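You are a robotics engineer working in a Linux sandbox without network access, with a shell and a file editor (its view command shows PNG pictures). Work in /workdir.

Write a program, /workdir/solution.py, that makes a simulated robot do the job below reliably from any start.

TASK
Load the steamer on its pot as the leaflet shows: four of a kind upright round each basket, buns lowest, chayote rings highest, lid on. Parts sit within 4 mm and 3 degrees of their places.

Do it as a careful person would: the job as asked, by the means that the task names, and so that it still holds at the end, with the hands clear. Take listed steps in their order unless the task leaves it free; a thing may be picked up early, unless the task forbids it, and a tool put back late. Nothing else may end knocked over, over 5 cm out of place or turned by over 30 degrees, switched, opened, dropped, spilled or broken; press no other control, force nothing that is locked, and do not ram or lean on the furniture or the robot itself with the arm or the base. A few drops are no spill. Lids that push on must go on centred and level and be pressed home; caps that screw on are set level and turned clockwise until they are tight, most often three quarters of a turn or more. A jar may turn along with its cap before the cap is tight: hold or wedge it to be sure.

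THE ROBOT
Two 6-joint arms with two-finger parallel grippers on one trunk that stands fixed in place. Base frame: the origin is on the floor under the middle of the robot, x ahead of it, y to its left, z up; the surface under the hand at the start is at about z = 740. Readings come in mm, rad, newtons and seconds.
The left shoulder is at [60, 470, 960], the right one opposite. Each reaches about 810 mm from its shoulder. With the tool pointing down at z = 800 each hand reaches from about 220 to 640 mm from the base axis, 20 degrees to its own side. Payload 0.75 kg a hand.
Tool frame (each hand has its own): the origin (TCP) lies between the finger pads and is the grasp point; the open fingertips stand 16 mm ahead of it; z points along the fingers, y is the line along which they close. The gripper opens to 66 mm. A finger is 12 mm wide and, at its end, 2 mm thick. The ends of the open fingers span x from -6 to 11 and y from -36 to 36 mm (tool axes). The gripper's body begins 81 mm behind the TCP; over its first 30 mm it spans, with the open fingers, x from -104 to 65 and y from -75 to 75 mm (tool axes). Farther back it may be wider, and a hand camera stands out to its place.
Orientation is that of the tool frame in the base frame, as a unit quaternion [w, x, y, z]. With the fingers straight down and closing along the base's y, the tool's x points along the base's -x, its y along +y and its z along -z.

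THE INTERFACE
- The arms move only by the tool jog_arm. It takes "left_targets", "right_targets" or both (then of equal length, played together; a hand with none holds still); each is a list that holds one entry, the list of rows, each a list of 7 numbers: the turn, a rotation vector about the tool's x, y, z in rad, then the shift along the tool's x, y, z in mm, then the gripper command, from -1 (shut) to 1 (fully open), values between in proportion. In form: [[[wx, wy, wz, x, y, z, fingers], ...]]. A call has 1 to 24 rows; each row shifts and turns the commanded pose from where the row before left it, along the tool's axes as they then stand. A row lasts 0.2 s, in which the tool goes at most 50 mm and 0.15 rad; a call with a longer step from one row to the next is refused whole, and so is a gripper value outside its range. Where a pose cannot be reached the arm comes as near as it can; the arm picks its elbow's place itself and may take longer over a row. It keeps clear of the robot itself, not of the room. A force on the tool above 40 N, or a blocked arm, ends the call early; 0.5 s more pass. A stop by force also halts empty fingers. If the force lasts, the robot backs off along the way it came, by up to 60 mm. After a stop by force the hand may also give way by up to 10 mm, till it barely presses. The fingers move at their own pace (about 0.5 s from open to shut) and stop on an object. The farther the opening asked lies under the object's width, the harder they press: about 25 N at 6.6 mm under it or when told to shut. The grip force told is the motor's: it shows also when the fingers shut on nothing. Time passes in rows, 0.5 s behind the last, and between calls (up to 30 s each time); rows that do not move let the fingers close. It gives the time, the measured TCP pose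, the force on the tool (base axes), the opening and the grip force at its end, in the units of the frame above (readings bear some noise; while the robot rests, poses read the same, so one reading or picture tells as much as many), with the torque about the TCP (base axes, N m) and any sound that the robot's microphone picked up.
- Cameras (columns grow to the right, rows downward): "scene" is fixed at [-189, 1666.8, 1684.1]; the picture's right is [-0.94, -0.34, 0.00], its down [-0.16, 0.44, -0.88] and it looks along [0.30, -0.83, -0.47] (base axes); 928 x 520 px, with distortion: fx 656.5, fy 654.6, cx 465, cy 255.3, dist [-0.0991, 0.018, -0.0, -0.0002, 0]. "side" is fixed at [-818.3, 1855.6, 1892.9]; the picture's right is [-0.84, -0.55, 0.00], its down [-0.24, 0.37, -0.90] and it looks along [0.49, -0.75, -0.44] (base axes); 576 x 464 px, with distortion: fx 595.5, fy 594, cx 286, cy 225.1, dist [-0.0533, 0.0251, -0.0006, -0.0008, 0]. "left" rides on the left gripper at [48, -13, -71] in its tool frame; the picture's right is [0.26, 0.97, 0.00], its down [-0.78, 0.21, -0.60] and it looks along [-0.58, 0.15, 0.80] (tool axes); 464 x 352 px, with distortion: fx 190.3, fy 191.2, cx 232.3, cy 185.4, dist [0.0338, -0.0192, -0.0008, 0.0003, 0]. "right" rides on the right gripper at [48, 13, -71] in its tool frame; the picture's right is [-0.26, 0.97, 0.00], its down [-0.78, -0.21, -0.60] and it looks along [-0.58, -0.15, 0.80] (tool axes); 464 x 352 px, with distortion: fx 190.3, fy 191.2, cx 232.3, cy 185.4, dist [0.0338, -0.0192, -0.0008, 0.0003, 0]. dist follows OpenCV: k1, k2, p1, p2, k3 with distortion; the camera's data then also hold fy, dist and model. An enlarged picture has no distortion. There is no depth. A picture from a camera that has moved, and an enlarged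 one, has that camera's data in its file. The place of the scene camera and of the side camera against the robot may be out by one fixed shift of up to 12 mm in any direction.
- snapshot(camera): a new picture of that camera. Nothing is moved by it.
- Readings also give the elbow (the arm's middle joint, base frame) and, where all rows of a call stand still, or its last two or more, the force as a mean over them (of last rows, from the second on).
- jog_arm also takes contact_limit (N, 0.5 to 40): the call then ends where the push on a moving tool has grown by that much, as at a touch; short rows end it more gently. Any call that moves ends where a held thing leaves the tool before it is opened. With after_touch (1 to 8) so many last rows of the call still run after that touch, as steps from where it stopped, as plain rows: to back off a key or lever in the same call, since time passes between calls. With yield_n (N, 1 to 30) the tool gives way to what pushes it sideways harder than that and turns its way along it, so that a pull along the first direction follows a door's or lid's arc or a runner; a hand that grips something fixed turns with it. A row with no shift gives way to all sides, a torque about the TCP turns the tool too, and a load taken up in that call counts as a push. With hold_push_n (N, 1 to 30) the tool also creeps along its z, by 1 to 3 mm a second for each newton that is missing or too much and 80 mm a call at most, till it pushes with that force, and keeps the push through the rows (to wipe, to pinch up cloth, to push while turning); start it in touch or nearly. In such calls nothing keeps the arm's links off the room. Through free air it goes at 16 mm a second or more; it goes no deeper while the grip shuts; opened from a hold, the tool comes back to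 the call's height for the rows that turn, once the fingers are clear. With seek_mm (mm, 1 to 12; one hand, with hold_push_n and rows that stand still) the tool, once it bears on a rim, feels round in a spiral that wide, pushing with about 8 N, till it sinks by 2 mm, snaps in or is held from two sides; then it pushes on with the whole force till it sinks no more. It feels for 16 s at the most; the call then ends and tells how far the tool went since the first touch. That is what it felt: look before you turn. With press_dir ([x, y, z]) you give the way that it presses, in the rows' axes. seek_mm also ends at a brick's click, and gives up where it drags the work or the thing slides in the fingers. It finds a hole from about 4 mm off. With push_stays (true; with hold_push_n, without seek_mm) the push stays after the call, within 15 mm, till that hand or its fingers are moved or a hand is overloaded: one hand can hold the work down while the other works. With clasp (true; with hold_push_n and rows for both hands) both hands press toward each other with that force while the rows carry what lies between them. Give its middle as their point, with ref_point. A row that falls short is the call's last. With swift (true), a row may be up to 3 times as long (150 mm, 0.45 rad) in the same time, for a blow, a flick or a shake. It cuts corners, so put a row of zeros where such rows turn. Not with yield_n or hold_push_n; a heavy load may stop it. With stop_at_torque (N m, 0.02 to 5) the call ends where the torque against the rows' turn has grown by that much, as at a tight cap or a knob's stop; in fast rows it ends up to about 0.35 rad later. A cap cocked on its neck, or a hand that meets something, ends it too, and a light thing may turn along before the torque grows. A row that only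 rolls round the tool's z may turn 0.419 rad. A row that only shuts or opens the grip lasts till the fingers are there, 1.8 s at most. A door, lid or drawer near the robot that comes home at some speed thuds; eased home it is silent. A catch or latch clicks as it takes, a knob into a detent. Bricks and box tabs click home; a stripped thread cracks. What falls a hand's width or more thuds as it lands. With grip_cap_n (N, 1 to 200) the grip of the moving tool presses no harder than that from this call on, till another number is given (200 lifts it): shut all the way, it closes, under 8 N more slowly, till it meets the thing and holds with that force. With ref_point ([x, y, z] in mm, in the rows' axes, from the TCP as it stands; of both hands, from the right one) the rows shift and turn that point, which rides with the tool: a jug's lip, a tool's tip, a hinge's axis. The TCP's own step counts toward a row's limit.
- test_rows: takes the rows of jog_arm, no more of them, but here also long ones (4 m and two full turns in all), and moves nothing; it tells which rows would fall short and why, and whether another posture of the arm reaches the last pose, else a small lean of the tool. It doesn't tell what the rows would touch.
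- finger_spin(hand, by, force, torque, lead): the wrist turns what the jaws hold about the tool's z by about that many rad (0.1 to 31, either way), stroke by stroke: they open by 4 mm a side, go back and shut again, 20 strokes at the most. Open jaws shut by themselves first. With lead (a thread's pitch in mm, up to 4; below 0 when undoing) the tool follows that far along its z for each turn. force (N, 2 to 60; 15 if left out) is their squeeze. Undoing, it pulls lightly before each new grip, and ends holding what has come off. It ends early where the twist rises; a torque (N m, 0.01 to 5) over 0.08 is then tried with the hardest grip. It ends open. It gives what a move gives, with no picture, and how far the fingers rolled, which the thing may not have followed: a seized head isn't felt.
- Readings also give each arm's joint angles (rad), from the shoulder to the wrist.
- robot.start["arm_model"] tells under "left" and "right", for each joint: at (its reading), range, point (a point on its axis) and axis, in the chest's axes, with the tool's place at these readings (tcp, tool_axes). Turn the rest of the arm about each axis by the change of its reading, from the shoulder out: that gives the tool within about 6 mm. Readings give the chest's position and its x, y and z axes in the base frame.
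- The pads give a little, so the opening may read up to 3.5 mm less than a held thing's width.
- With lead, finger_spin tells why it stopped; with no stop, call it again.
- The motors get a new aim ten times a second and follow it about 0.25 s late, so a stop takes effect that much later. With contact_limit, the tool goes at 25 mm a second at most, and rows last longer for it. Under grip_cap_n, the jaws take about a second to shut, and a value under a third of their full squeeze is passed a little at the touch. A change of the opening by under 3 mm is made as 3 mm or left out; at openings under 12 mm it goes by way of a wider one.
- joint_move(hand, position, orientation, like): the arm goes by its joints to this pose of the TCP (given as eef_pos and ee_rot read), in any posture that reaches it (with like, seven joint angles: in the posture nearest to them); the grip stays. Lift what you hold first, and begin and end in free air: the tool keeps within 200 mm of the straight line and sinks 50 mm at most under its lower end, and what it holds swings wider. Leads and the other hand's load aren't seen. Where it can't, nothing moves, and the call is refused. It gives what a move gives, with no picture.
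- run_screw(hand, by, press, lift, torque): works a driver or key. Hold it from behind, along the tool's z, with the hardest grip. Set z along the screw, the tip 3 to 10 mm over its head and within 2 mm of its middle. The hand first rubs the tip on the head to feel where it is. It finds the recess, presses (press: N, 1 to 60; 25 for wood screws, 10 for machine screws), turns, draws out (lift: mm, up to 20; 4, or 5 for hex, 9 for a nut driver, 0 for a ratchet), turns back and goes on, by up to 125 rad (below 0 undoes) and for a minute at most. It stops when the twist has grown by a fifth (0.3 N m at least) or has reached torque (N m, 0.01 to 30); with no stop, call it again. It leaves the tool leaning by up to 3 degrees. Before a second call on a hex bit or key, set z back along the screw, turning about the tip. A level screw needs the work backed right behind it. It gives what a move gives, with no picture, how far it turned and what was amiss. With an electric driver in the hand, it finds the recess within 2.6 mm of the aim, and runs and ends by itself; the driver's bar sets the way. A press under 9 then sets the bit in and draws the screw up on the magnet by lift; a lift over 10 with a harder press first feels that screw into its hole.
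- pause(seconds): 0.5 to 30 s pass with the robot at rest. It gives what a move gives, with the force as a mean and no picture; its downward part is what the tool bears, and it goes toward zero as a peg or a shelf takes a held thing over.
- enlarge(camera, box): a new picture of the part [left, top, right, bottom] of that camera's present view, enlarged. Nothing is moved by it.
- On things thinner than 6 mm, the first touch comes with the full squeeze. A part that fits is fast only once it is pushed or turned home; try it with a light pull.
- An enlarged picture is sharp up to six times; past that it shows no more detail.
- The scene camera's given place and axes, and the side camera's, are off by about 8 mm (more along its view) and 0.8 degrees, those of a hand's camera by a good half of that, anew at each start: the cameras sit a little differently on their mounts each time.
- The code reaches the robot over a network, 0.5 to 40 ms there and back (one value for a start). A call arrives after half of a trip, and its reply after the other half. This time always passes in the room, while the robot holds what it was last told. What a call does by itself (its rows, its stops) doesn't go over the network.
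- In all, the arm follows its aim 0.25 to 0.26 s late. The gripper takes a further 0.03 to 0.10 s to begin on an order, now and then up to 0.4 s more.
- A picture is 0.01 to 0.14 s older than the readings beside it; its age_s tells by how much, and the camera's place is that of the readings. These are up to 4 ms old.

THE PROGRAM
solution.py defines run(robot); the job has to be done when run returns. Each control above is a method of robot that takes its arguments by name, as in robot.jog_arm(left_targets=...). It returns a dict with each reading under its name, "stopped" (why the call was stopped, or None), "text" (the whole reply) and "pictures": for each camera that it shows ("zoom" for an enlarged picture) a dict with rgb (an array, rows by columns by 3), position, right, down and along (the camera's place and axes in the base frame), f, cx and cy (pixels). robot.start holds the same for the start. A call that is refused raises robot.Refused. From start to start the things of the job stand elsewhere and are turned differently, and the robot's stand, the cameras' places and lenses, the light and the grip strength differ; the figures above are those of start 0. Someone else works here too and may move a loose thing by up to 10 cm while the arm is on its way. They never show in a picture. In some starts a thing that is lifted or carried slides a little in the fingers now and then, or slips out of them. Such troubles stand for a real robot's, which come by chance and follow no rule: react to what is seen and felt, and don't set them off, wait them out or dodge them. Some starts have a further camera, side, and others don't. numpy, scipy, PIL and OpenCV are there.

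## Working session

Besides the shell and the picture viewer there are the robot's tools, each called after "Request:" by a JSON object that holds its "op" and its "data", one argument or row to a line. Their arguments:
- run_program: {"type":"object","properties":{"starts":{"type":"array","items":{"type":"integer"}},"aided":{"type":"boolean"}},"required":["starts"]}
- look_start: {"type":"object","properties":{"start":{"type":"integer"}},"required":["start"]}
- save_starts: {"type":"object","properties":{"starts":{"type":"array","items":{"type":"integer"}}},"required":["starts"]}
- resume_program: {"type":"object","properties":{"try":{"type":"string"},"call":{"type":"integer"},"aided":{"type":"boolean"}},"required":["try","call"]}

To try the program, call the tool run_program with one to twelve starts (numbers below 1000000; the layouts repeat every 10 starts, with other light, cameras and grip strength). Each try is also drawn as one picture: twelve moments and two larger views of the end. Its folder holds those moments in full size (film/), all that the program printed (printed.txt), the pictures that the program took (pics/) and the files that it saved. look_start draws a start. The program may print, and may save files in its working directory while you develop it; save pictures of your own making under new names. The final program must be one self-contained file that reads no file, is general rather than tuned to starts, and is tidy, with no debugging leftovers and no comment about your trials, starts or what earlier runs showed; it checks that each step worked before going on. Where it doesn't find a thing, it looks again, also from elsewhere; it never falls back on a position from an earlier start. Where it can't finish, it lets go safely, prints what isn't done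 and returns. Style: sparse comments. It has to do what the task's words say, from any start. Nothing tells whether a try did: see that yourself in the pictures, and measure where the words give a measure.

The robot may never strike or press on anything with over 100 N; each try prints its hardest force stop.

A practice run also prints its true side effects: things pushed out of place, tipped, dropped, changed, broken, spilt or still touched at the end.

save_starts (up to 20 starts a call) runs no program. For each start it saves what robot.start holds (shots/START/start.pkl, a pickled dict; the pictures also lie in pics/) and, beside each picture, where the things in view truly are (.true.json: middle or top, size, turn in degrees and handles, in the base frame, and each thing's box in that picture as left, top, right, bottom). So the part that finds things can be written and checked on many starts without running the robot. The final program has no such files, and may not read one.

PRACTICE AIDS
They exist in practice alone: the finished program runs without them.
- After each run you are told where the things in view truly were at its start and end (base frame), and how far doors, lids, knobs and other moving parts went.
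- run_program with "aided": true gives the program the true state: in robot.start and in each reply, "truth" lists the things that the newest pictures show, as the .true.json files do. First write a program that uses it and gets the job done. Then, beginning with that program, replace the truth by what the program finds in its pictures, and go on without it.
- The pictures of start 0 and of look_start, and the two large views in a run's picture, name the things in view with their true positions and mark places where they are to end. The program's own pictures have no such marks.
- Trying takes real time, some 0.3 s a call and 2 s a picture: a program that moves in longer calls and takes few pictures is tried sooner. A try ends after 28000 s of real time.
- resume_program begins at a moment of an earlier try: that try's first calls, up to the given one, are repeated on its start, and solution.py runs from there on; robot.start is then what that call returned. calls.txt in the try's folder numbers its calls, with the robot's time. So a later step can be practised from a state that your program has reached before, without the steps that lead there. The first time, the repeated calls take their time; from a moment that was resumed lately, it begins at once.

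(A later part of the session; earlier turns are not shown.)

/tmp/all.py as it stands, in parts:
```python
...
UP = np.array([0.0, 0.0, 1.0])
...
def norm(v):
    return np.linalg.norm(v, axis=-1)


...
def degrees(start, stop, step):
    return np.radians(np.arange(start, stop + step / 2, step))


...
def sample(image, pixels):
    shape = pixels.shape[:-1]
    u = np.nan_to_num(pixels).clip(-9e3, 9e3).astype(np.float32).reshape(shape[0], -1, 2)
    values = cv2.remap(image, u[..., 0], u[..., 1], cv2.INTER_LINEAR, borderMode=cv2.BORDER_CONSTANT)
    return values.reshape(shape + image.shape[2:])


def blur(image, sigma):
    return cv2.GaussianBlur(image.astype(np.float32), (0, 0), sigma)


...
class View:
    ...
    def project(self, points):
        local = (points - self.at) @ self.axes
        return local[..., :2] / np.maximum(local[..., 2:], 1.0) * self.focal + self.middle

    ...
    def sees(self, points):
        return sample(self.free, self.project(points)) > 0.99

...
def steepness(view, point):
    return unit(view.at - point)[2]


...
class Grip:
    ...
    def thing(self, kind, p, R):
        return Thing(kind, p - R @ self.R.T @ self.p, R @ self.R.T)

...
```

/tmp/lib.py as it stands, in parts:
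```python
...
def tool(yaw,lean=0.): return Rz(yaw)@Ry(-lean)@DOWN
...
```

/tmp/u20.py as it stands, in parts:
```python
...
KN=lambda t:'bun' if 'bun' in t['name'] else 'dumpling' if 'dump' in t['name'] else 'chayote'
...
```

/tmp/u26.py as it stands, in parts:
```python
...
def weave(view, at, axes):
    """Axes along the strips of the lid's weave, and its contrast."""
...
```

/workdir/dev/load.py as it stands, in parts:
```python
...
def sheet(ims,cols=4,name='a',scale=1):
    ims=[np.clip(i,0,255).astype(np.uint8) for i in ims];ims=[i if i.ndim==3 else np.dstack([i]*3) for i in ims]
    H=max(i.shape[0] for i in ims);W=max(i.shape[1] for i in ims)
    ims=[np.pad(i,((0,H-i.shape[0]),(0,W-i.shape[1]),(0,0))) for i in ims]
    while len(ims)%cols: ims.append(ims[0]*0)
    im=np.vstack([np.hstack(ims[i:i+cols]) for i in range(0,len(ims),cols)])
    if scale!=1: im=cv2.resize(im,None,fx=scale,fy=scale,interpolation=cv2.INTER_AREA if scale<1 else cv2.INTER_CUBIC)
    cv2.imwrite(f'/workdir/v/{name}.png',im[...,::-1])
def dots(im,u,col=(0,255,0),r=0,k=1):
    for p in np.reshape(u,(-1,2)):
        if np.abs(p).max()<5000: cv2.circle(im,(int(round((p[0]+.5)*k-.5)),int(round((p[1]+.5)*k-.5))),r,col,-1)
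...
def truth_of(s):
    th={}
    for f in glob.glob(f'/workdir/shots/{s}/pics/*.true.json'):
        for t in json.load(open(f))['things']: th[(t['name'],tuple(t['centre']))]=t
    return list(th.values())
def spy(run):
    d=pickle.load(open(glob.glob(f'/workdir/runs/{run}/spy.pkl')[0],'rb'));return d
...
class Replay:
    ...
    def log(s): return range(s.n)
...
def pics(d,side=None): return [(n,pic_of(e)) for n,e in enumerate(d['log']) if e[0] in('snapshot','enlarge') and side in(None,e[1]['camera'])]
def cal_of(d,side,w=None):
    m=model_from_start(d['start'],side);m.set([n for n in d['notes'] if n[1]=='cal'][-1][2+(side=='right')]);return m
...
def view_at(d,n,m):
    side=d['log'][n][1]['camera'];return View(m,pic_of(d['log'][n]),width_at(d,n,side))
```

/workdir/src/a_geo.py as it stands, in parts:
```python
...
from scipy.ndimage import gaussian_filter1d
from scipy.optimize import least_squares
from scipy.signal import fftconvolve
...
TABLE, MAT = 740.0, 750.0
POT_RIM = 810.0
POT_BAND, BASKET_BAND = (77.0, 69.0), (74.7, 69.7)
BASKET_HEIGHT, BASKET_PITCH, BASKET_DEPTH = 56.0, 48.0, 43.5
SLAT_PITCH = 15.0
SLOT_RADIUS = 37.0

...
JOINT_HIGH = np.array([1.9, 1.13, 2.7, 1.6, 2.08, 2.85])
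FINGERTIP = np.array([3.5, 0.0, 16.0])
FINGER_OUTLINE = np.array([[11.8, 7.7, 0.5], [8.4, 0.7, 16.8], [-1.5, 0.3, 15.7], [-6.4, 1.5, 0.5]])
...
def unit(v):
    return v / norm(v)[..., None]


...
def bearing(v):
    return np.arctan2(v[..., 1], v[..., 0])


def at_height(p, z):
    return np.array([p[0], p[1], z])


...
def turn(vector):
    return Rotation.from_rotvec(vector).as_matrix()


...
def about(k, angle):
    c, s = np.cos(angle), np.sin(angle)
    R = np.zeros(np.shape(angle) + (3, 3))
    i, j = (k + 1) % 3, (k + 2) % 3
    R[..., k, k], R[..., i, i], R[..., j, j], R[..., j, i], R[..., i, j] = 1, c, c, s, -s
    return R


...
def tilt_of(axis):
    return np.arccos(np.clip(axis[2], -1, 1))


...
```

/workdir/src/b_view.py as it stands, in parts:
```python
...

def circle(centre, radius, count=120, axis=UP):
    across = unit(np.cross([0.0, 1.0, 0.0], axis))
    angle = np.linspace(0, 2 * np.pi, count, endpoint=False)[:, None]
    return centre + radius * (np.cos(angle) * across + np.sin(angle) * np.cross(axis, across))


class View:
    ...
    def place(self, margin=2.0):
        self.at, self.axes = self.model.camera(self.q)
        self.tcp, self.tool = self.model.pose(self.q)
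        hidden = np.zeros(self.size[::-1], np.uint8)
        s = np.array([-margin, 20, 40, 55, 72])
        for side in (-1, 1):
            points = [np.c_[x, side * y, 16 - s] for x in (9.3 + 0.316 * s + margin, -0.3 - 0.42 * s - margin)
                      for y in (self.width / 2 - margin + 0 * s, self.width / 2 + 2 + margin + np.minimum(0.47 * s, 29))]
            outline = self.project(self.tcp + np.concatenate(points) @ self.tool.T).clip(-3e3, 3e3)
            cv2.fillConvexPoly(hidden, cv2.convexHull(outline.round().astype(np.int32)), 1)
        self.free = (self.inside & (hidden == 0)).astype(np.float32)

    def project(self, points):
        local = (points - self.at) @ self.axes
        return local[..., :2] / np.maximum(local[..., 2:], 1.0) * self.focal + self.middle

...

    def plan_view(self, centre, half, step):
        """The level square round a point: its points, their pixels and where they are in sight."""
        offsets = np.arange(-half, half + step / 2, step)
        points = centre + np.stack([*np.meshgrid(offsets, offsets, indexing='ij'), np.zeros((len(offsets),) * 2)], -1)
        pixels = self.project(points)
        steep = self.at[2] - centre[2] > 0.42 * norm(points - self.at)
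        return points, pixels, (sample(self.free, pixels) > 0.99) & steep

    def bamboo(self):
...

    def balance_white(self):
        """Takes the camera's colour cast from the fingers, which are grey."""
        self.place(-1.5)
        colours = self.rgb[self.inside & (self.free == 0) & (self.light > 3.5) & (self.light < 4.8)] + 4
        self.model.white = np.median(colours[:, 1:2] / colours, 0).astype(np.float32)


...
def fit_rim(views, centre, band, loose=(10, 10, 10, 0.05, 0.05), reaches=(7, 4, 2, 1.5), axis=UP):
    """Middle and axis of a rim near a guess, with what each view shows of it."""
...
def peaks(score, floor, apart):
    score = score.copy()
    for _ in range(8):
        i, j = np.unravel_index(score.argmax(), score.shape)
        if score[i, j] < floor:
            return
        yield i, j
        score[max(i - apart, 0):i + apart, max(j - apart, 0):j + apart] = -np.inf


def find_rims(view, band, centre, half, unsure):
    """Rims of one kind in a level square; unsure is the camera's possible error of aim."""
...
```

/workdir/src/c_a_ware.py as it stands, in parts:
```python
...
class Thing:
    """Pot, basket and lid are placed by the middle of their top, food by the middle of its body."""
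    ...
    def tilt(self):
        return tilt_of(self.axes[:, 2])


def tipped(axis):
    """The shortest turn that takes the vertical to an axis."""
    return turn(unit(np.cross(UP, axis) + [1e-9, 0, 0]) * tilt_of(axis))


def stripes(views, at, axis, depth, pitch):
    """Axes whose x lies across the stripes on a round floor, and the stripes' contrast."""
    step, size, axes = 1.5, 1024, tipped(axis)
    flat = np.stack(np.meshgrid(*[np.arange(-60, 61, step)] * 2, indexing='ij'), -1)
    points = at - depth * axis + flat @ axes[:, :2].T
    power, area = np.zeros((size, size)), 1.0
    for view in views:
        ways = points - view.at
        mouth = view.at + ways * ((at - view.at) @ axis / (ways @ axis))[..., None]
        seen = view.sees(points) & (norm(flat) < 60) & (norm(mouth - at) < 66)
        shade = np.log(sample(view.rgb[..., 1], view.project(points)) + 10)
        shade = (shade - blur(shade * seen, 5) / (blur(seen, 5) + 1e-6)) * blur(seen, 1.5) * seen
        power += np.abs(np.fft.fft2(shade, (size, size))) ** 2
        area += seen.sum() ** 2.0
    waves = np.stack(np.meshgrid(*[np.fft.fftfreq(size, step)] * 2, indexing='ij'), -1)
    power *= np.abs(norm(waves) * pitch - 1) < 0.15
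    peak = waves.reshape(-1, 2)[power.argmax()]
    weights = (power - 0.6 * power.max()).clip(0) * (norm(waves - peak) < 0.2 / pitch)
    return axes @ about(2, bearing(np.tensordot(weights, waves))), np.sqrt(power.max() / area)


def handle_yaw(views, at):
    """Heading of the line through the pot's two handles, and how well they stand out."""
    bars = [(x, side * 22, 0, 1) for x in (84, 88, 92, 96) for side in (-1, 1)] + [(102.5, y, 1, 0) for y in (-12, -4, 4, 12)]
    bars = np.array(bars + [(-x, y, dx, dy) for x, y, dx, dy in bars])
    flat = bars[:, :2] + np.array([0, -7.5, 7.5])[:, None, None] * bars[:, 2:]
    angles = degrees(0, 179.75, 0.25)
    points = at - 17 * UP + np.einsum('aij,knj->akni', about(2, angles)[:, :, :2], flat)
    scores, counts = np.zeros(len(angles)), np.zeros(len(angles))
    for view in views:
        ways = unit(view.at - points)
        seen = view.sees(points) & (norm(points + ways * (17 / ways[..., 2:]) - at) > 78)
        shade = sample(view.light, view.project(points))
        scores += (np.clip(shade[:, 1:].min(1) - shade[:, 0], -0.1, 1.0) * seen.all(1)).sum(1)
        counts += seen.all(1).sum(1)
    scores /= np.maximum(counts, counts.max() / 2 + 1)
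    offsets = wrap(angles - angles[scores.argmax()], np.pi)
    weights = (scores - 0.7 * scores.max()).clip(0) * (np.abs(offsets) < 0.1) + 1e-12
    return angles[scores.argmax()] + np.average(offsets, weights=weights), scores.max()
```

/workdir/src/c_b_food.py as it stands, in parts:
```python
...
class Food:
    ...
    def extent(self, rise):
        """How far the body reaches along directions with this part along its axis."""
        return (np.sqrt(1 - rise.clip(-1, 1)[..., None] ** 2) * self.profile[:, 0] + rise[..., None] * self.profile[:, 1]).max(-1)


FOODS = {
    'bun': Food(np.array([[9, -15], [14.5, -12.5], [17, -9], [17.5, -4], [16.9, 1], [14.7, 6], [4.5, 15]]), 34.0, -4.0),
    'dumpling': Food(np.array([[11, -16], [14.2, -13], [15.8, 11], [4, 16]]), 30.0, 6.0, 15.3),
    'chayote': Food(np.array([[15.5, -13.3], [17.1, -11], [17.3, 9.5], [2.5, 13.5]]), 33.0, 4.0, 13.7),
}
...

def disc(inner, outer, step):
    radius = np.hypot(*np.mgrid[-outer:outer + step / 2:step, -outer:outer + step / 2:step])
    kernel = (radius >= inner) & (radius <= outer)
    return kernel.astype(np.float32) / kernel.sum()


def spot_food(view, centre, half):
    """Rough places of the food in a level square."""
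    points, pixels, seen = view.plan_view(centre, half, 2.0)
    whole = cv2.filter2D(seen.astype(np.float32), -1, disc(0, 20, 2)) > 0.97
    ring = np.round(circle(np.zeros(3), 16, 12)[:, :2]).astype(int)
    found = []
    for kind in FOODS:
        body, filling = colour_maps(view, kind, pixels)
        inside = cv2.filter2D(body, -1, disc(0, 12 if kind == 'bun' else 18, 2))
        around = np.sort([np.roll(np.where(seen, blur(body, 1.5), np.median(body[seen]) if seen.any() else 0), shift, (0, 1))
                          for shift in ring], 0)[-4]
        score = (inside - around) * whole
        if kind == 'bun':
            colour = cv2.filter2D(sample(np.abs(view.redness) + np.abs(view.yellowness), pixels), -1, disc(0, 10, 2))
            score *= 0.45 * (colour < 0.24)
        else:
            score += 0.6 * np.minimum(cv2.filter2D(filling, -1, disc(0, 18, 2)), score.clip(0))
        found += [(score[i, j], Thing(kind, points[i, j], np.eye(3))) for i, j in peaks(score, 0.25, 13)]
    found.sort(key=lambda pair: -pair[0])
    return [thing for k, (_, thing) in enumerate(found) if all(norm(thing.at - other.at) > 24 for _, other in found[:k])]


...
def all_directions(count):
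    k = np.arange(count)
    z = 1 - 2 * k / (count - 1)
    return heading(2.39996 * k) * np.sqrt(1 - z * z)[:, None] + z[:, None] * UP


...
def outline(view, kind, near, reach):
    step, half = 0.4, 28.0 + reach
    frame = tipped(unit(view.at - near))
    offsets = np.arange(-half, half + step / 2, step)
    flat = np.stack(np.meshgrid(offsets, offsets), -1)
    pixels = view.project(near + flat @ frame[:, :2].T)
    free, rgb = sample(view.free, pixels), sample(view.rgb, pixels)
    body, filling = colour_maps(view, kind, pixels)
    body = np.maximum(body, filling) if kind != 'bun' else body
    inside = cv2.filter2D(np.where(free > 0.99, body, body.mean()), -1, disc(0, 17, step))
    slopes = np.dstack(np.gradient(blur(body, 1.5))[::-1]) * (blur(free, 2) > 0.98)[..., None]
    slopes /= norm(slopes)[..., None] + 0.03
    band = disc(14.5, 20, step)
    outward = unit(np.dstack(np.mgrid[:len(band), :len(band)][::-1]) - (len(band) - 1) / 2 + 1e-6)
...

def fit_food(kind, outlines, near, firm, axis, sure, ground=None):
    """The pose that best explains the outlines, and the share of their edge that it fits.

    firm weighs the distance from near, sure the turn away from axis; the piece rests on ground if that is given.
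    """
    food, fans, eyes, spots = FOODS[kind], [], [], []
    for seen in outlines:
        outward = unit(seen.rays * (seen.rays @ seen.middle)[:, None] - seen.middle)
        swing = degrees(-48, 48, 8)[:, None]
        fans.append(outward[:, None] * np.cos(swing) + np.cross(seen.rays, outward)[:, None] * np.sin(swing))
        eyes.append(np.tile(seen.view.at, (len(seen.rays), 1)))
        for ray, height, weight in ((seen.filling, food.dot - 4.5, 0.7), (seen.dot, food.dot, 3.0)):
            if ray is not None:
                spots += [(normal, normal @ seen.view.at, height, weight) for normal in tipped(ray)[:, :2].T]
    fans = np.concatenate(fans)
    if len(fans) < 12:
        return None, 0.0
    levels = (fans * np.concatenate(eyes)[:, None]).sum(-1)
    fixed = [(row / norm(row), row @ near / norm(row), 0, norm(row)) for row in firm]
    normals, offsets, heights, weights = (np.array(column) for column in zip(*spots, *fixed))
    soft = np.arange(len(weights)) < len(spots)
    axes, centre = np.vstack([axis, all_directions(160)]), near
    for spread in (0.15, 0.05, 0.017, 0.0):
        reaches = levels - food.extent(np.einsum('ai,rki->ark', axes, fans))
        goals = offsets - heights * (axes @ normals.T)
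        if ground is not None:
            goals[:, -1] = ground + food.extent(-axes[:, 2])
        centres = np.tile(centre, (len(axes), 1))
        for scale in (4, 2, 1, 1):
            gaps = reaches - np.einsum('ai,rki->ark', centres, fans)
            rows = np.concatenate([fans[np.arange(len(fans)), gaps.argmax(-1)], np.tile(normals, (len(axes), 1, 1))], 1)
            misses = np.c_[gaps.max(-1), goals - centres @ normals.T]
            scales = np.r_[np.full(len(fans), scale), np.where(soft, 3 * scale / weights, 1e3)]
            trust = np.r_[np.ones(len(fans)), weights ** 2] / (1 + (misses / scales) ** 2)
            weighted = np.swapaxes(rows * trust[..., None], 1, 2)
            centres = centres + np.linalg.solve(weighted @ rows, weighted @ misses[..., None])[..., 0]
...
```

View /workdir/v/b.png

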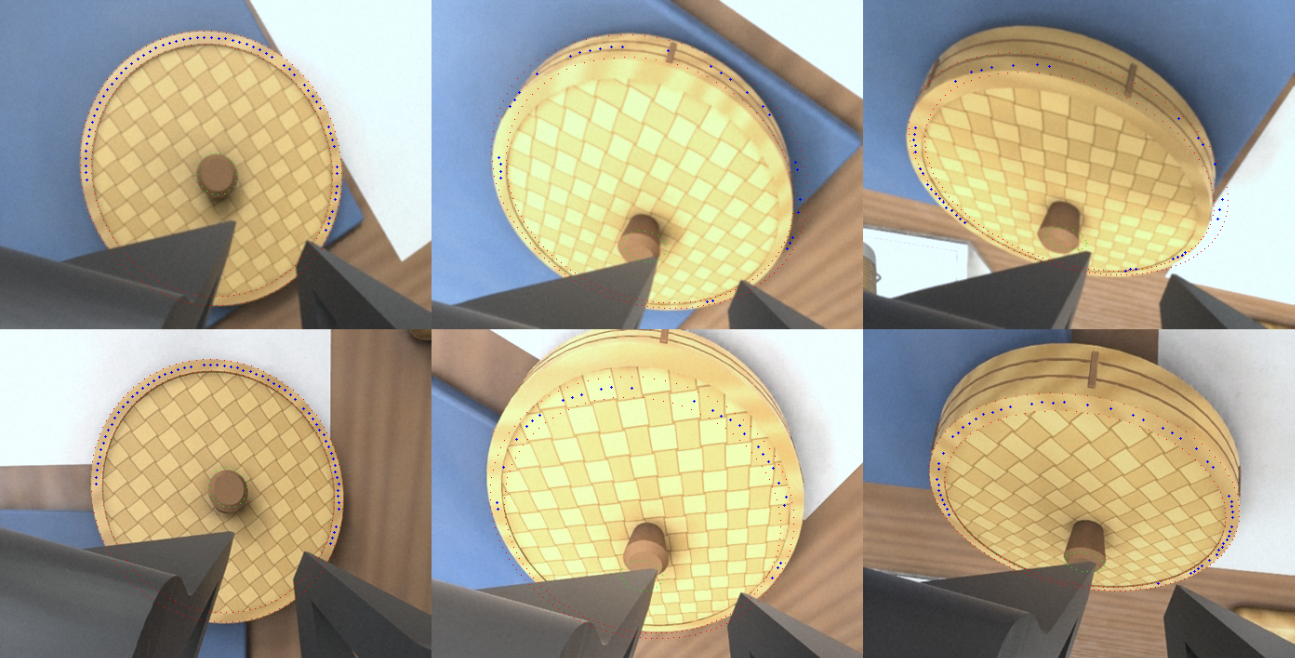

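```bash
cd /workdir; cat > /tmp/u27.py <<'E'
exec(open('/tmp/u26.py').read().split('ims=[]')[0])
ims=[]
for s,at0 in ((4,[528.84,535.59,779.05]),(9,[626.14,460.8,773.63])):
    d=spy(f'013_start{s}');m=cal_of(d,'left');N=[n for n in d['notes'] if n[1]=='lid']
    for n in N:
        v=view_at(d,n[0],m);at=np.array(at0);axes=np.eye(3)
        for k in range(2): axes,c,pitch=weave(v,at,axes)
        flat = np.stack(np.meshgrid(*[np.arange(-80, 80.1, .4)] * 2, indexing='ij'), -1)
        P=at-2*axes[:,2]+flat@axes[:,:2].T;rgb=sample(v.rgb,v.project(P));seen=v.sees(P)&(norm(flat)<64)&(norm(flat)>12)
        shade=np.log(rgb[...,2]+10);shade = (shade - blur(shade * seen, 11) / (blur(seen, 11) + 1e-6)).clip(-0.15, 0.15)*seen
        o=''
        for K in ([1,1],[1,-1],[2,0],[0,2]):
            z=(shade*np.exp(1j*np.pi*flat@K/pitch)).sum()/seen.sum();o+=' %.3f/%4.0f'%(abs(z),np.degrees(np.angle(z)))
        print(s,'%.2f'%pitch,o)
        im=rgb.clip(0,255).astype(np.uint8).copy();im[200]=(255,0,0);im[:,200]=(255,0,0);ims.append(im)
sheet(ims,3,'b')
E
python3 /tmp/u27.py
```

```text
4 9.86  0.019/ 177 0.018/   9 0.016/-178 0.009/ 178
4 9.89  0.027/ 180 0.025/  23 0.021/-164 0.010/ 165
4 9.96  0.022/-126 0.022/  48 0.017/ -88 0.009/-169
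9 9.90  0.018/  -2 0.020/ 176 0.009/ 170 0.016/ 178
9 9.91  0.025/ -24 0.027/-157 0.010/ 175 0.020/ 131
9 9.98  0.025/ -15 0.024/-122 0.009/-135 0.019/ 105
```

View /workdir/v/b.png

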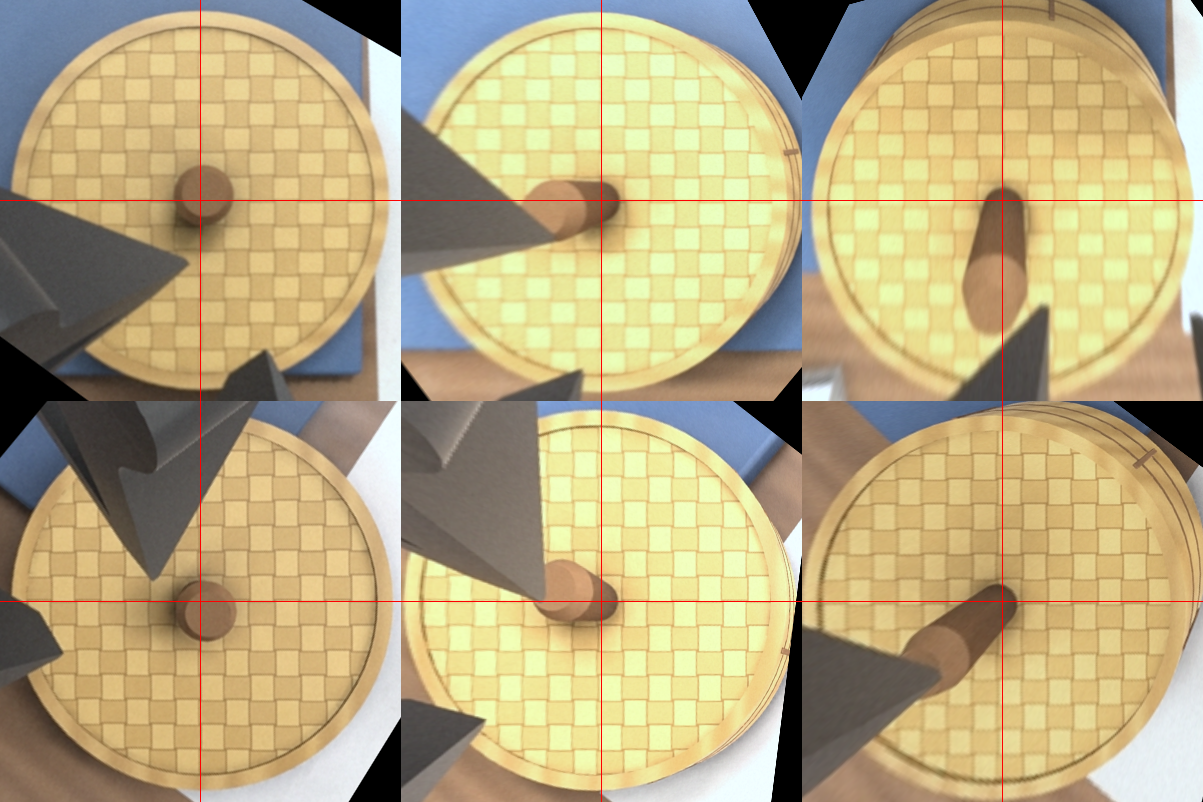

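```bash
cd /workdir; python3 - <<'E'
s=open('src/a_geo.py').read()
s=s.replace("from scipy.optimize import least_squares","from scipy.optimize import least_squares, minimize")
s=s.replace("SLAT_PITCH = 15.0\n","LID_PITCH, KNOB_HEIGHT = 22.0, 18.0\nSLAT_PITCH, WEAVE_PITCH = 15.0, 9.87\n")
s=s.replace("FINGERTIP = np.array([3.5, 0.0, 16.0])","FINGERTIP, PAD = np.array([3.5, 0.0, 16.0]), np.array([3.5, 0.0, 11.0])")
open('src/a_geo.py','w').write(s)

s=open('src/b_view.py').read()
a=s.index("        hidden = np.zeros(self.size[::-1], np.uint8)");b=s.index("    def project(self")
s=s[:a]+'''        self.free = self.inside.astype(np.float32)
        s = np.array([-margin, 20, 40, 55, 72])
        for side in (-1, 1):
            points = [np.c_[x, side * y, 16 - s] for x in (9.3 + 0.316 * s + margin, -0.3 - 0.42 * s - margin)
                      for y in (self.width / 2 - margin + 0 * s, self.width / 2 + 2 + margin + np.minimum(0.47 * s, 29))]
            self.hide(self.tcp + np.concatenate(points) @ self.tool.T)

    def hide(self, points):
        """Takes the hull of some points out of the usable part of the picture."""
        cv2.fillConvexPoly(self.free, cv2.convexHull(self.project(points).clip(-3e3, 3e3).round().astype(np.int32)), 0)

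'''+s[b:]
s=s.replace('''    def plan_view(self''','''    def steepness(self, point):
        return unit(self.at - point)[..., 2]

    def plan_view(self''').replace('''        steep = self.at[2] - centre[2] > 0.42 * norm(points - self.at)
        return points, pixels, (sample(self.free, pixels) > 0.99) & steep
''','''        return points, pixels, (sample(self.free, pixels) > 0.99) & (self.steepness(points) > 0.42)
''')
s=s.replace('''    def balance_white(self''','''    def wood(self):
        return (self.redness > 0.07) & (self.yellowness > 0.06) & ~self.bamboo()

    def balance_white(self''')
s=s.replace('''def circle(centre''','''def disc(inner, outer, step):
    radius = np.hypot(*np.mgrid[-outer:outer + step / 2:step, -outer:outer + step / 2:step])
    kernel = (radius >= inner) & (radius <= outer)
    return kernel.astype(np.float32) / kernel.sum()


def square(half, step):
    return np.stack(np.meshgrid(*[np.arange(-half, half + step / 2, step)] * 2, indexing='ij'), -1)


def circle(centre''')
s=s.replace('''        offsets = np.arange(-half, half + step / 2, step)
        points = centre + np.stack([*np.meshgrid(offsets, offsets, indexing='ij'), np.zeros((len(offsets),) * 2)], -1)
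''','''        points = centre + square(half, step) @ np.eye(2, 3)
''')
s=s.replace('''    for _ in range(8):
        i, j''','''    for _ in range(10):
        i, j''')
open('src/b_view.py','w').write(s)

s=open('src/c_a_ware.py').read()
s=s.replace('''    flat = np.stack(np.meshgrid(*[np.arange(-60, 61, step)] * 2, indexing='ij'), -1)
''','''    flat = square(60, step)
''')
s=s.replace("def stripes(views, at, axis, depth, pitch):\n    \"\"\"Axes whose x lies across the stripes on a round floor, and the stripes' contrast.\"\"\"","def slats(view, at, axis):\n    \"\"\"Axes whose x lies across the slats of a basket, and the slats' contrast.\"\"\"")
a=s.index("    points = at - depth * axis");b=s.index("def handle_yaw")
s=s[:a]+'''    points = at - BASKET_DEPTH * axis + flat @ axes[:, :2].T
    ways = points - view.at
    mouth = view.at + ways * ((at - view.at) @ axis / (ways @ axis))[..., None]
    seen = view.sees(points) & (norm(flat) < 60) & (norm(mouth - at) < 66)
    if seen.sum() < 500:
        return axes, 0.0
    shade = np.log(sample(view.rgb[..., 1], view.project(points)) + 10)
    shade = (shade - blur(shade * seen, 5) / (blur(seen, 5) + 1e-6)) * blur(seen, 1.5) * seen
    waves = np.stack(np.meshgrid(*[np.fft.fftfreq(size, step)] * 2, indexing='ij'), -1)
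    power = np.abs(np.fft.fft2(shade, (size, size))) ** 2 * (np.abs(norm(waves) * SLAT_PITCH - 1) < 0.15)
    peak = waves.reshape(-1, 2)[power.argmax()]
    weights = (power - 0.6 * power.max()).clip(0) * (norm(waves - peak) < 0.2 / SLAT_PITCH)
    return axes @ about(2, bearing(np.tensordot(weights, waves))), np.sqrt(power.max()) / seen.sum()


'''+s[b:]
s=s.replace('''        return tilt_of(self.axes[:, 2])
''','''        return tilt_of(self.axes[:, 2])

    def hull(self):
        """Points round the thing."""
        axis = self.axes[:, 2]
        if self.kind in FOODS:
            return np.concatenate([circle(self.at + z * axis, r, 8, axis) for r, z in FOODS[self.kind].profile[[0, 2, -2, -1]]])
        depth = {'pot': POT_RIM - TABLE, 'basket': BASKET_HEIGHT, 'lid': LID_PITCH + 8}[self.kind]
        return np.concatenate([circle(self.at - z * axis, 77, 16, axis) for z in (0, depth)])
''')
s+='''

def weave(view, at, axes):
    """The lid's pose up to whole squares of its weave, and the weave's contrast."""
    flat, middle = square(64, 1.5), at - 2 * axes[:, 2]
    points = middle + flat @ axes[:, :2].T
    seen = view.sees(points) & (norm(flat) < 64) & (norm(flat) > 12)
    if seen.sum() < 800:
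        return at, axes, 0.0
    shade = np.log(sample(view.rgb[..., 2], view.project(points)) + 10)
    shade = (shade - blur(shade * seen, 3) / (blur(seen, 3) + 1e-6)).clip(-0.15, 0.15)[seen]
    rays = points[seen] - view.at
    radii = norm(flat[seen] - flat[seen].mean(0))

    def frame(x):
        return view.at + (middle - view.at) * (1 + x[3]), axes @ turn([x[0], x[1], 0]) @ about(2, x[2])

    def waves(x, reach):
        origin, turned = frame(x)
        spots = (view.at - origin + rays * ((origin - view.at) @ turned[:, 2] / (rays @ turned[:, 2]))[:, None]) @ turned[:, :2]
        weights = np.exp(-(radii / reach) ** 2)
        return (weights * shade) @ np.exp(1j * np.pi * spots @ [[1, 1], [1, -1]] / WEAVE_PITCH) / weights.sum()

    def fading(x, reach):
        return -np.sqrt(np.abs(waves(x, reach)).prod())

    x = min(itertools.product([0], [0], degrees(-45, 42, 3), (-0.05, 0, 0.05)), key=lambda x: fading(x, 30))
    for reach in (30, 90):
        options = {'initial_simplex': x + 0.02 * np.eye(5, 4), 'xatol': 5e-4, 'fatol': 1e-4}
        x = minimize(fading, x, args=(reach,), method='Nelder-Mead', options=options).x
    origin, turned = frame(x)
    shift = np.angle(waves(x, 90) * [-1, 1]) @ [[1, 1], [1, -1]] * WEAVE_PITCH / (2 * np.pi)
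    return origin + turned @ np.r_[shift, 2], turned, -fading(x, 90)


def lid_in(view, near):
    at, axes = near.at, near.axes
    for _ in range(2):
        at, axes, contrast = weave(view, at, axes)
        cells = square(2, 1).reshape(-1, 2)
        middles = at + WEAVE_PITCH * cells @ axes[:, :2].T
        rings = [middles[:, None] + circle(np.zeros(3), radius, 60, axes[:, 2]) for radius in (73, 77)]
        seen = view.sees(rings[0]) & view.sees(rings[1])
        steps = norm(sample(view.rgb, view.project(rings[0])) - sample(view.rgb, view.project(rings[1])))
        edges = (np.minimum(steps, 70) * seen).sum(1) / (seen.sum(1) + 5)
        at, axes = middles[edges.argmax()], axes @ about(2, cells[edges.argmax()].sum() % 2 * np.pi / 2)
    if contrast > 0.008 and edges.max() > 15:
        return Thing('lid', at, axes @ about(2, np.pi * (axes[:, 0] @ near.axes[:, 0] < 0)))


def rim_in(view, near, loose, least):
    fit = fit_rim([view], near.at, POT_BAND if near.kind == 'pot' else BASKET_BAND, loose, axis=near.axes[:, 2])
    if fit and fit[2][0].share > 0.6 and len(fit[2][0].rays) > least:
        at, axis, _ = fit
        axes = tipped(axis) @ tipped(near.axes[:, 2]).T @ near.axes
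        if near.kind == 'basket':
            across, contrast = slats(view, at, axis)
            if contrast > 0.03:
                axes = across @ about(2, np.pi * (across[:, 0] @ axes[:, 0] < 0))
        return Thing(near.kind, at, axes)


def ware_in(view, near, loose=(10, 10, 10, 0.05, 0.05), least=35):
    """The pot, a basket or the lid, measured near where it is thought to be."""
    return lid_in(view, near) if near.kind == 'lid' else rim_in(view, near, loose, least)


def baskets_in(view, centre, half):
    found = []
    for sighting in find_rims(view, BASKET_BAND, centre, half, 0):
        axes, contrast = slats(view, sighting.centre, sighting.axis)
        if contrast > 0.035 and view.steepness(sighting.centre) > 0.55:
            found.append((Thing('basket', sighting.centre, axes), sighting))
    return found


def lids_in(view, centre, half):
    points, pixels, seen = view.plan_view(centre, half, 3.0)
    bamboo = sample(view.bamboo().astype(np.float32), pixels) * seen
    cover = [cv2.filter2D(bamboo, -1, disc(*radii, 3), borderType=cv2.BORDER_CONSTANT) for radii in ((0, 72), (81, 93))]
    guesses = [points[i, j] for i, j in peaks(cover[0] - 0.7 * cover[1], 0.45, 35) if view.steepness(points[i, j]) > 0.6]
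    return [lid for lid in (lid_in(view, Thing('lid', at, np.eye(3))) for at in guesses) if lid]
'''
open('src/c_a_ware.py','w').write(s)

s=open('src/c_b_food.py').read()
a=s.index("def disc(");b=s.index("def spot_food")
s=s[:a]+s[b:]
s=s.replace('''def fit_food(kind, outlines, near, firm, axis, sure, ground=None):
    """The pose that best explains the outlines, and the share of their edge that it fits.

    firm weighs the distance from near, sure the turn away from axis; the piece rests on ground if that is given.
    """
    food, fans, eyes, spots = FOODS[kind], [], [], []
''','''def fit_food(outlines, near, firm, sure):
    """The pose that best explains the outlines, and the share of their edge that it fits.

    The rows of firm weigh the shift from the piece near, and sure the turn away from its axis.
    """
    kind, axis = near.kind, near.axes[:, 2]
    food, fans, eyes, spots = FOODS[kind], [], [], []
''').replace("row @ near / norm(row)","row @ near.at / norm(row)").replace("all_directions(160)]), near\n","all_directions(160)]), near.at\n")
s=s.replace('''        if ground is not None:
            goals[:, -1] = ground + food.extent(-axes[:, 2])
''','')
s+='''

def food_in(views, near, reach, firm=np.diag([0.02, 0.02, 0.8]), sure=30):
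    """A piece of food, measured within reach of where it is thought to be."""
    piece, share = fit_food([outline(view, near.kind, near.at, reach) for view in views], near, firm, sure)
    return piece if share > 0.62 else None
'''
open('src/c_b_food.py','w').write(s)
E
cat > /tmp/u28.py <<'E'
exec(open('/tmp/u20.py').read().split("if __name__")[0])
SH={4:np.array([1,-10.5,0]),9:np.array([12,8,0])}
for s in (4,9):
    d=spy(f'013_start{s}');m=cal_of(d,'left');N=[n for n in d['notes'] if n[1]=='lid']
    for n in N:
        v=view_at(d,n[0],m);t0=time.time();l=lid_in(v,Thing('lid',at_height(n[2],778),np.eye(3)));print(s,l and (l.at,l.axes[:,2]*57.3,np.degrees(l.yaw).round(1)),round(time.time()-t0,2))
    ncal=[n for n in d['notes'] if n[1]=='cal'][0][0]
    for n,p in [x for x in pics(d,'left') if x[0]<ncal][-7:]:
        v=view_at(d,n,m);t0=time.time();print(n,[(l.at,np.degrees(l.yaw).round(1)) for l in lids_in(v,np.array([470,450,778.]),330)],round(time.time()-t0,2))
    m=cal_of(d,'right')
    T=[t for t in d['start']['truth'] if 'small' not in t['name']]
    for n,p in [x for x in pics(d,'right') if x[0]<ncal][-6:]:
        v=view_at(d,n,m);t0=time.time();F=spot_food(v,np.array([450,-300,762.]),330);o=''
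        for f in F:
            if v.steepness(f.at)<.6: continue
            g,sh=fit_food([outline(v,f.kind,f.at,14)],f,np.diag([.02,.02,.8]),30)
            if g is None: continue
            ds=[norm((g.at-t['centre']-SH[s])[:2]) for t in T];t=T[np.argmin(ds)]
            ok=min(ds)<15 and KN(t)==f.kind;o+=' %s%.0f/%.2f/%d%s'%(f.kind[0],min(ds),sh,np.degrees(g.tilt)-t['tilt'],'' if ok else '!')
        print(s,n,'%.1f'%(time.time()-t0),o)
for s in range(10):
    T=np.array([t['centre'] for t in truth_of(s) if 'small' not in t['name']]);D=norm(T[:,None]-T)+1e3*np.eye(len(T));print(s,len(T),np.sort(D.min(1))[:6:2].round(),end=';')
E
python3 /tmp/u28.py
```

```text
4 (array([528.97, 535.35, 778.92]), array([-0.71,  0.14, 57.3 ]), np.float64(-3.0)) 0.17
4 (array([529.38, 535.27, 779.39]), array([-0.34, -0.13, 57.3 ]), np.float64(-2.7)) 0.14
4 (array([530.34, 535.81, 779.93]), array([-0.37, -0.23, 57.3 ]), np.float64(-2.8)) 0.15
20 [] 0.01
22 [(array([528.99, 534.38, 779.54]), np.float64(-2.9)), (array([359.62, 514.62, 841.95]), np.float64(-15.4)), (array([406.72, 407.94, 902.9 ]), np.float64(-20.8))] 0.76
24 [(array([528.67, 534.8 , 778.97]), np.float64(-2.7)), (array([526.28, 381.68, 790.11]), np.float64(66.4))] 0.8
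26 [(array([528.53, 533.89, 779.39]), np.float64(-3.1)), (array([532.96, 373.96, 790.45]), np.float64(68.7)), (array([372.02, 569.14, 779.67]), np.float64(2.6)), (array([426.7 , 450.74, 769.02]), np.float64(44.8))] 0.97
29 [(array([528.87, 534.65, 778.94]), np.float64(-2.9)), (array([527.31, 361.65, 798.82]), np.float64(-25.3))] 0.49
32 [(array([528.02, 534.64, 779.55]), np.float64(-2.7)), (array([389.53, 547.54, 779.36]), np.float64(-89.6)), (array([353.66, 373.95, 809.59]), np.float64(-47.9)), (array([535.52, 359.16, 786.93]), np.float64(63.8))] 0.85
35 [(array([529.5 , 534.85, 778.32]), np.float64(-2.8)), (array([511.25, 370.76, 811.92]), np.float64(-28.8)), (array([361.73, 376.21, 792.36]), np.float64(57.6))] 0.74
4 56 0.1  d1/0.67/2
4 58 0.4  b12/1.00/13 d5/0.90/42 c2/0.37/9 c1/0.53/4 d2/0.42/27 c11/0.48/62 b3/0.67/11 b85/0.42/17! c2/0.91/50
4 60 0.2  c3/0.82/14 c2/0.80/16 c6/0.83/37 d4/0.60/46
4 63 0.6  c1/0.57/21 b80/0.22/45! d0/0.63/1 c1/0.37/4 c2/0.58/5 d6/0.63/47 b3/0.83/11 b3/0.67/12 b4/0.83/13 c6/0.97/2 c7/0.45/26 c6/0.43/25
4 65 0.4  c2/0.62/6 d3/0.65/48 d2/0.40/21 c2/0.58/8 c4/0.48/10 b1/0.73/12 b2/0.53/12 c6/0.53/94 b64/0.26/61!
4 69 0.4  d5/0.97/48 b122/0.38/91! c3/0.57/6 d2/0.47/25 d2/0.65/38 c1/0.40/7 b2/1.00/173 d5/0.97/47 c1/0.97/38
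9 (array([626.29, 460.59, 774.48]), array([ 2.96,  5.87, 56.92]), np.float64(-54.6)) 0.15
9 (array([626.79, 460.13, 774.11]), array([ 3.34,  3.77, 57.08]), np.float64(-54.6)) 0.12
9 (array([626.24, 460.41, 775.04]), array([ 3.2 ,  4.14, 57.06]), np.float64(-54.6)) 0.13
20 [] 0.01
22 [(array([386.2 , 228.1 , 839.47]), np.float64(-54.2)), (array([556.48, 207.18, 794.79]), np.float64(-19.8))] 0.36
24 [(array([626.75, 460.22, 774.86]), np.float64(-54.5)), (array([384.03, 239.44, 802.5 ]), np.float64(74.2))] 0.41
27 [(array([560.31, 216.24, 800.24]), np.float64(67.3))] 0.22
30 [(array([367.08, 458.62, 812.52]), np.float64(-45.0)), (array([404.15, 211.89, 794.82]), np.float64(41.7))] 0.51
33 [(array([626.24, 460.14, 773.49]), np.float64(-54.4))] 0.13
36 [(array([545.17, 183.8 , 768.77]), np.float64(-28.3))] 0.3
9 57 0.3  d1/0.68/7 c8/1.00/55 b174/0.28/78! c1/0.81/12 b264/0.17/18!
9 60 0.5  d6/0.98/-4 c5/0.90/-8 b2/1.00/167 b1/1.00/3 d3/0.76/45 d6/0.35/30 c2/0.47/5 b1/1.00/2 d6/0.95/76 c5/0.87/-8 d3/0.77/-4
9 62 0.4  b3/1.00/17 c2/0.47/4 d4/0.70/44 b1/1.00/4 b1/0.88/11 b154/0.56/95! c4/0.53/8 d2/0.82/7
9 64 0.5  b2/1.00/139 b2/1.00/-3 d3/0.75/31 c2/0.43/8 b0/1.00/3 d7/0.73/48 b127/0.23/101! c4/0.57/12 b77/0.18/41! c4/0.47/22
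9 66 0.2  c3/0.55/2 d6/0.86/15 b0/1.00/3 c2/0.58/9
9 69 0.5  c1/0.85/18 c3/0.98/1 d4/0.68/1 d5/0.68/45 b2/0.97/9 c4/0.92/3 d3/0.42/2 b3/0.55/13 c1/0.80/5
0 12 [74. 77. 79.];1 12 [65. 67. 70.];2 12 [53. 62. 67.];3 12 [68. 72. 82.];4 12 [67. 71. 71.];5 12 [59. 66. 83.];6 12 [64. 73. 83.];7 12 [85. 85. 86.];8 12 [55. 68. 69.];9 12 [63. 65. 78.];
```

```bash
cd /workdir; sed -i 's|return origin + turned @ np.r_\[shift, 2\], turned, -fading(x, 90)|return origin + turned @ np.r_[shift, 2], turned, -fading(x, 90) / shade.std()|; s|if contrast > 0.008 and edges.max() > 15:|if contrast > 0.2 and edges.max() > 15:|' src/c_a_ware.py
cat > /tmp/u29.py <<'E'
exec(open('/tmp/u20.py').read().split("if __name__")[0])
SH={4:np.array([1,-10.5,0]),9:np.array([12,8,0])}
ims=[];rows=[]
w0=weave
def weave(*a):
    r=w0(*a);C.append(round(r[2],2));return r
for s in (4,9):
    d=spy(f'013_start{s}');ncal=[n for n in d['notes'] if n[1]=='cal'][0][0];m=cal_of(d,'left');C=[]
    for n,p in [x for x in pics(d,'left') if x[0]<ncal][-6:]: C.append(len(lids_in(view_at(d,n,m),np.array([470,450,778.]),330)))
    for n in [n for n in d['notes'] if n[1]=='lid']: lid_in(view_at(d,n[0],m),Thing('lid',at_height(n[2],778),np.eye(3)))
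    print(np.array(C).tolist())
    m=cal_of(d,'right')
    T=[t for t in d['start']['truth'] if 'small' not in t['name'] and t['tilt']==0]
    for n,p in [x for x in pics(d,'right') if x[0]<ncal][-5:]:
        v=view_at(d,n,m)
        for t in T:
            c=np.array(t['centre'])+SH[s];k=KN(t)
            if v.steepness(c)<.6 or not v.sees(circle(c,24,8)).all(): continue
            seen=outline(v,k,c,10)
            outward = unit(seen.rays * (seen.rays @ seen.middle)[:, None] - seen.middle);swing = degrees(-48, 48, 4)[:, None]
            f=outward[:, None] * np.cos(swing) + np.cross(seen.rays, outward)[:, None] * np.sin(swing)
            r=(f@(v.at-c)-FOODS[k].extent(f@UP)).max(1);px=((c-v.at)@v.axes[:,2])/v.focal[0];rows.append((list(FOODS).index(k),px,np.median(r)))
            if len(ims)<60:
                u=v.project(c).astype(int);K=3;im=cv2.resize(np.pad(v.rgb.clip(0,255).astype(np.uint8),((22,22),(22,22),(0,0)))[u[1]:u[1]+43,u[0]:u[0]+43],None,fx=K,fy=K,interpolation=cv2.INTER_CUBIC)
                dots(im,v.project(v.at+seen.rays*100)-u+22,(255,0,255),0,K);ims.append(im)
rows=np.array(rows)
for k in range(3): r=rows[rows[:,0]==k];print(k,'px',r[:,1].mean(),'bias/px',(r[:,2]/r[:,1]).mean(),(r[:,2]/r[:,1]).std())
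sheet(ims,10)
E
python3 /tmp/u29.py
```

```text
[0.39, 0.38, 0.09, 0.09, 0.12, 0.13, 1.0, 0.27, 0.31, 0.14, 0.14, 0.07, 0.07, 1.0, 0.33, 0.34, 0.09, 0.15, 0.15, 0.16, 0.14, 0.13, 1.0, 0.34, 0.34, 0.1, 0.13, 1.0, 0.36, 0.36, 0.12, 0.13, 0.15, 0.15, 0.17, 0.17, 1.0, 0.34, 0.34, 0.14, 0.1, 0.09, 0.09, 1.0, 0.25, 0.27, 0.29, 0.32, 0.27, 0.29]
[0.09, 0.13, 0.16, 0.18, 0.0, 0.34, 0.36, 0.1, 0.13, 1.0, 0.11, 0.13, 0.0, 0.14, 0.14, 0.16, 0.16, 0.0, 0.27, 0.35, 1.0, 0.07, 0.1, 0.0, 0.24, 0.23, 0.3, 0.3, 0.28, 0.29]
0 px 1.4517260956297875 bias/px 0.45234579905834604 0.24867125613961136
1 px 1.4614185238750057 bias/px -1.4935096409261317 1.330367454855609
2 px 1.496276078538303 bias/px 0.9006297768916763 0.8459730195602676
```

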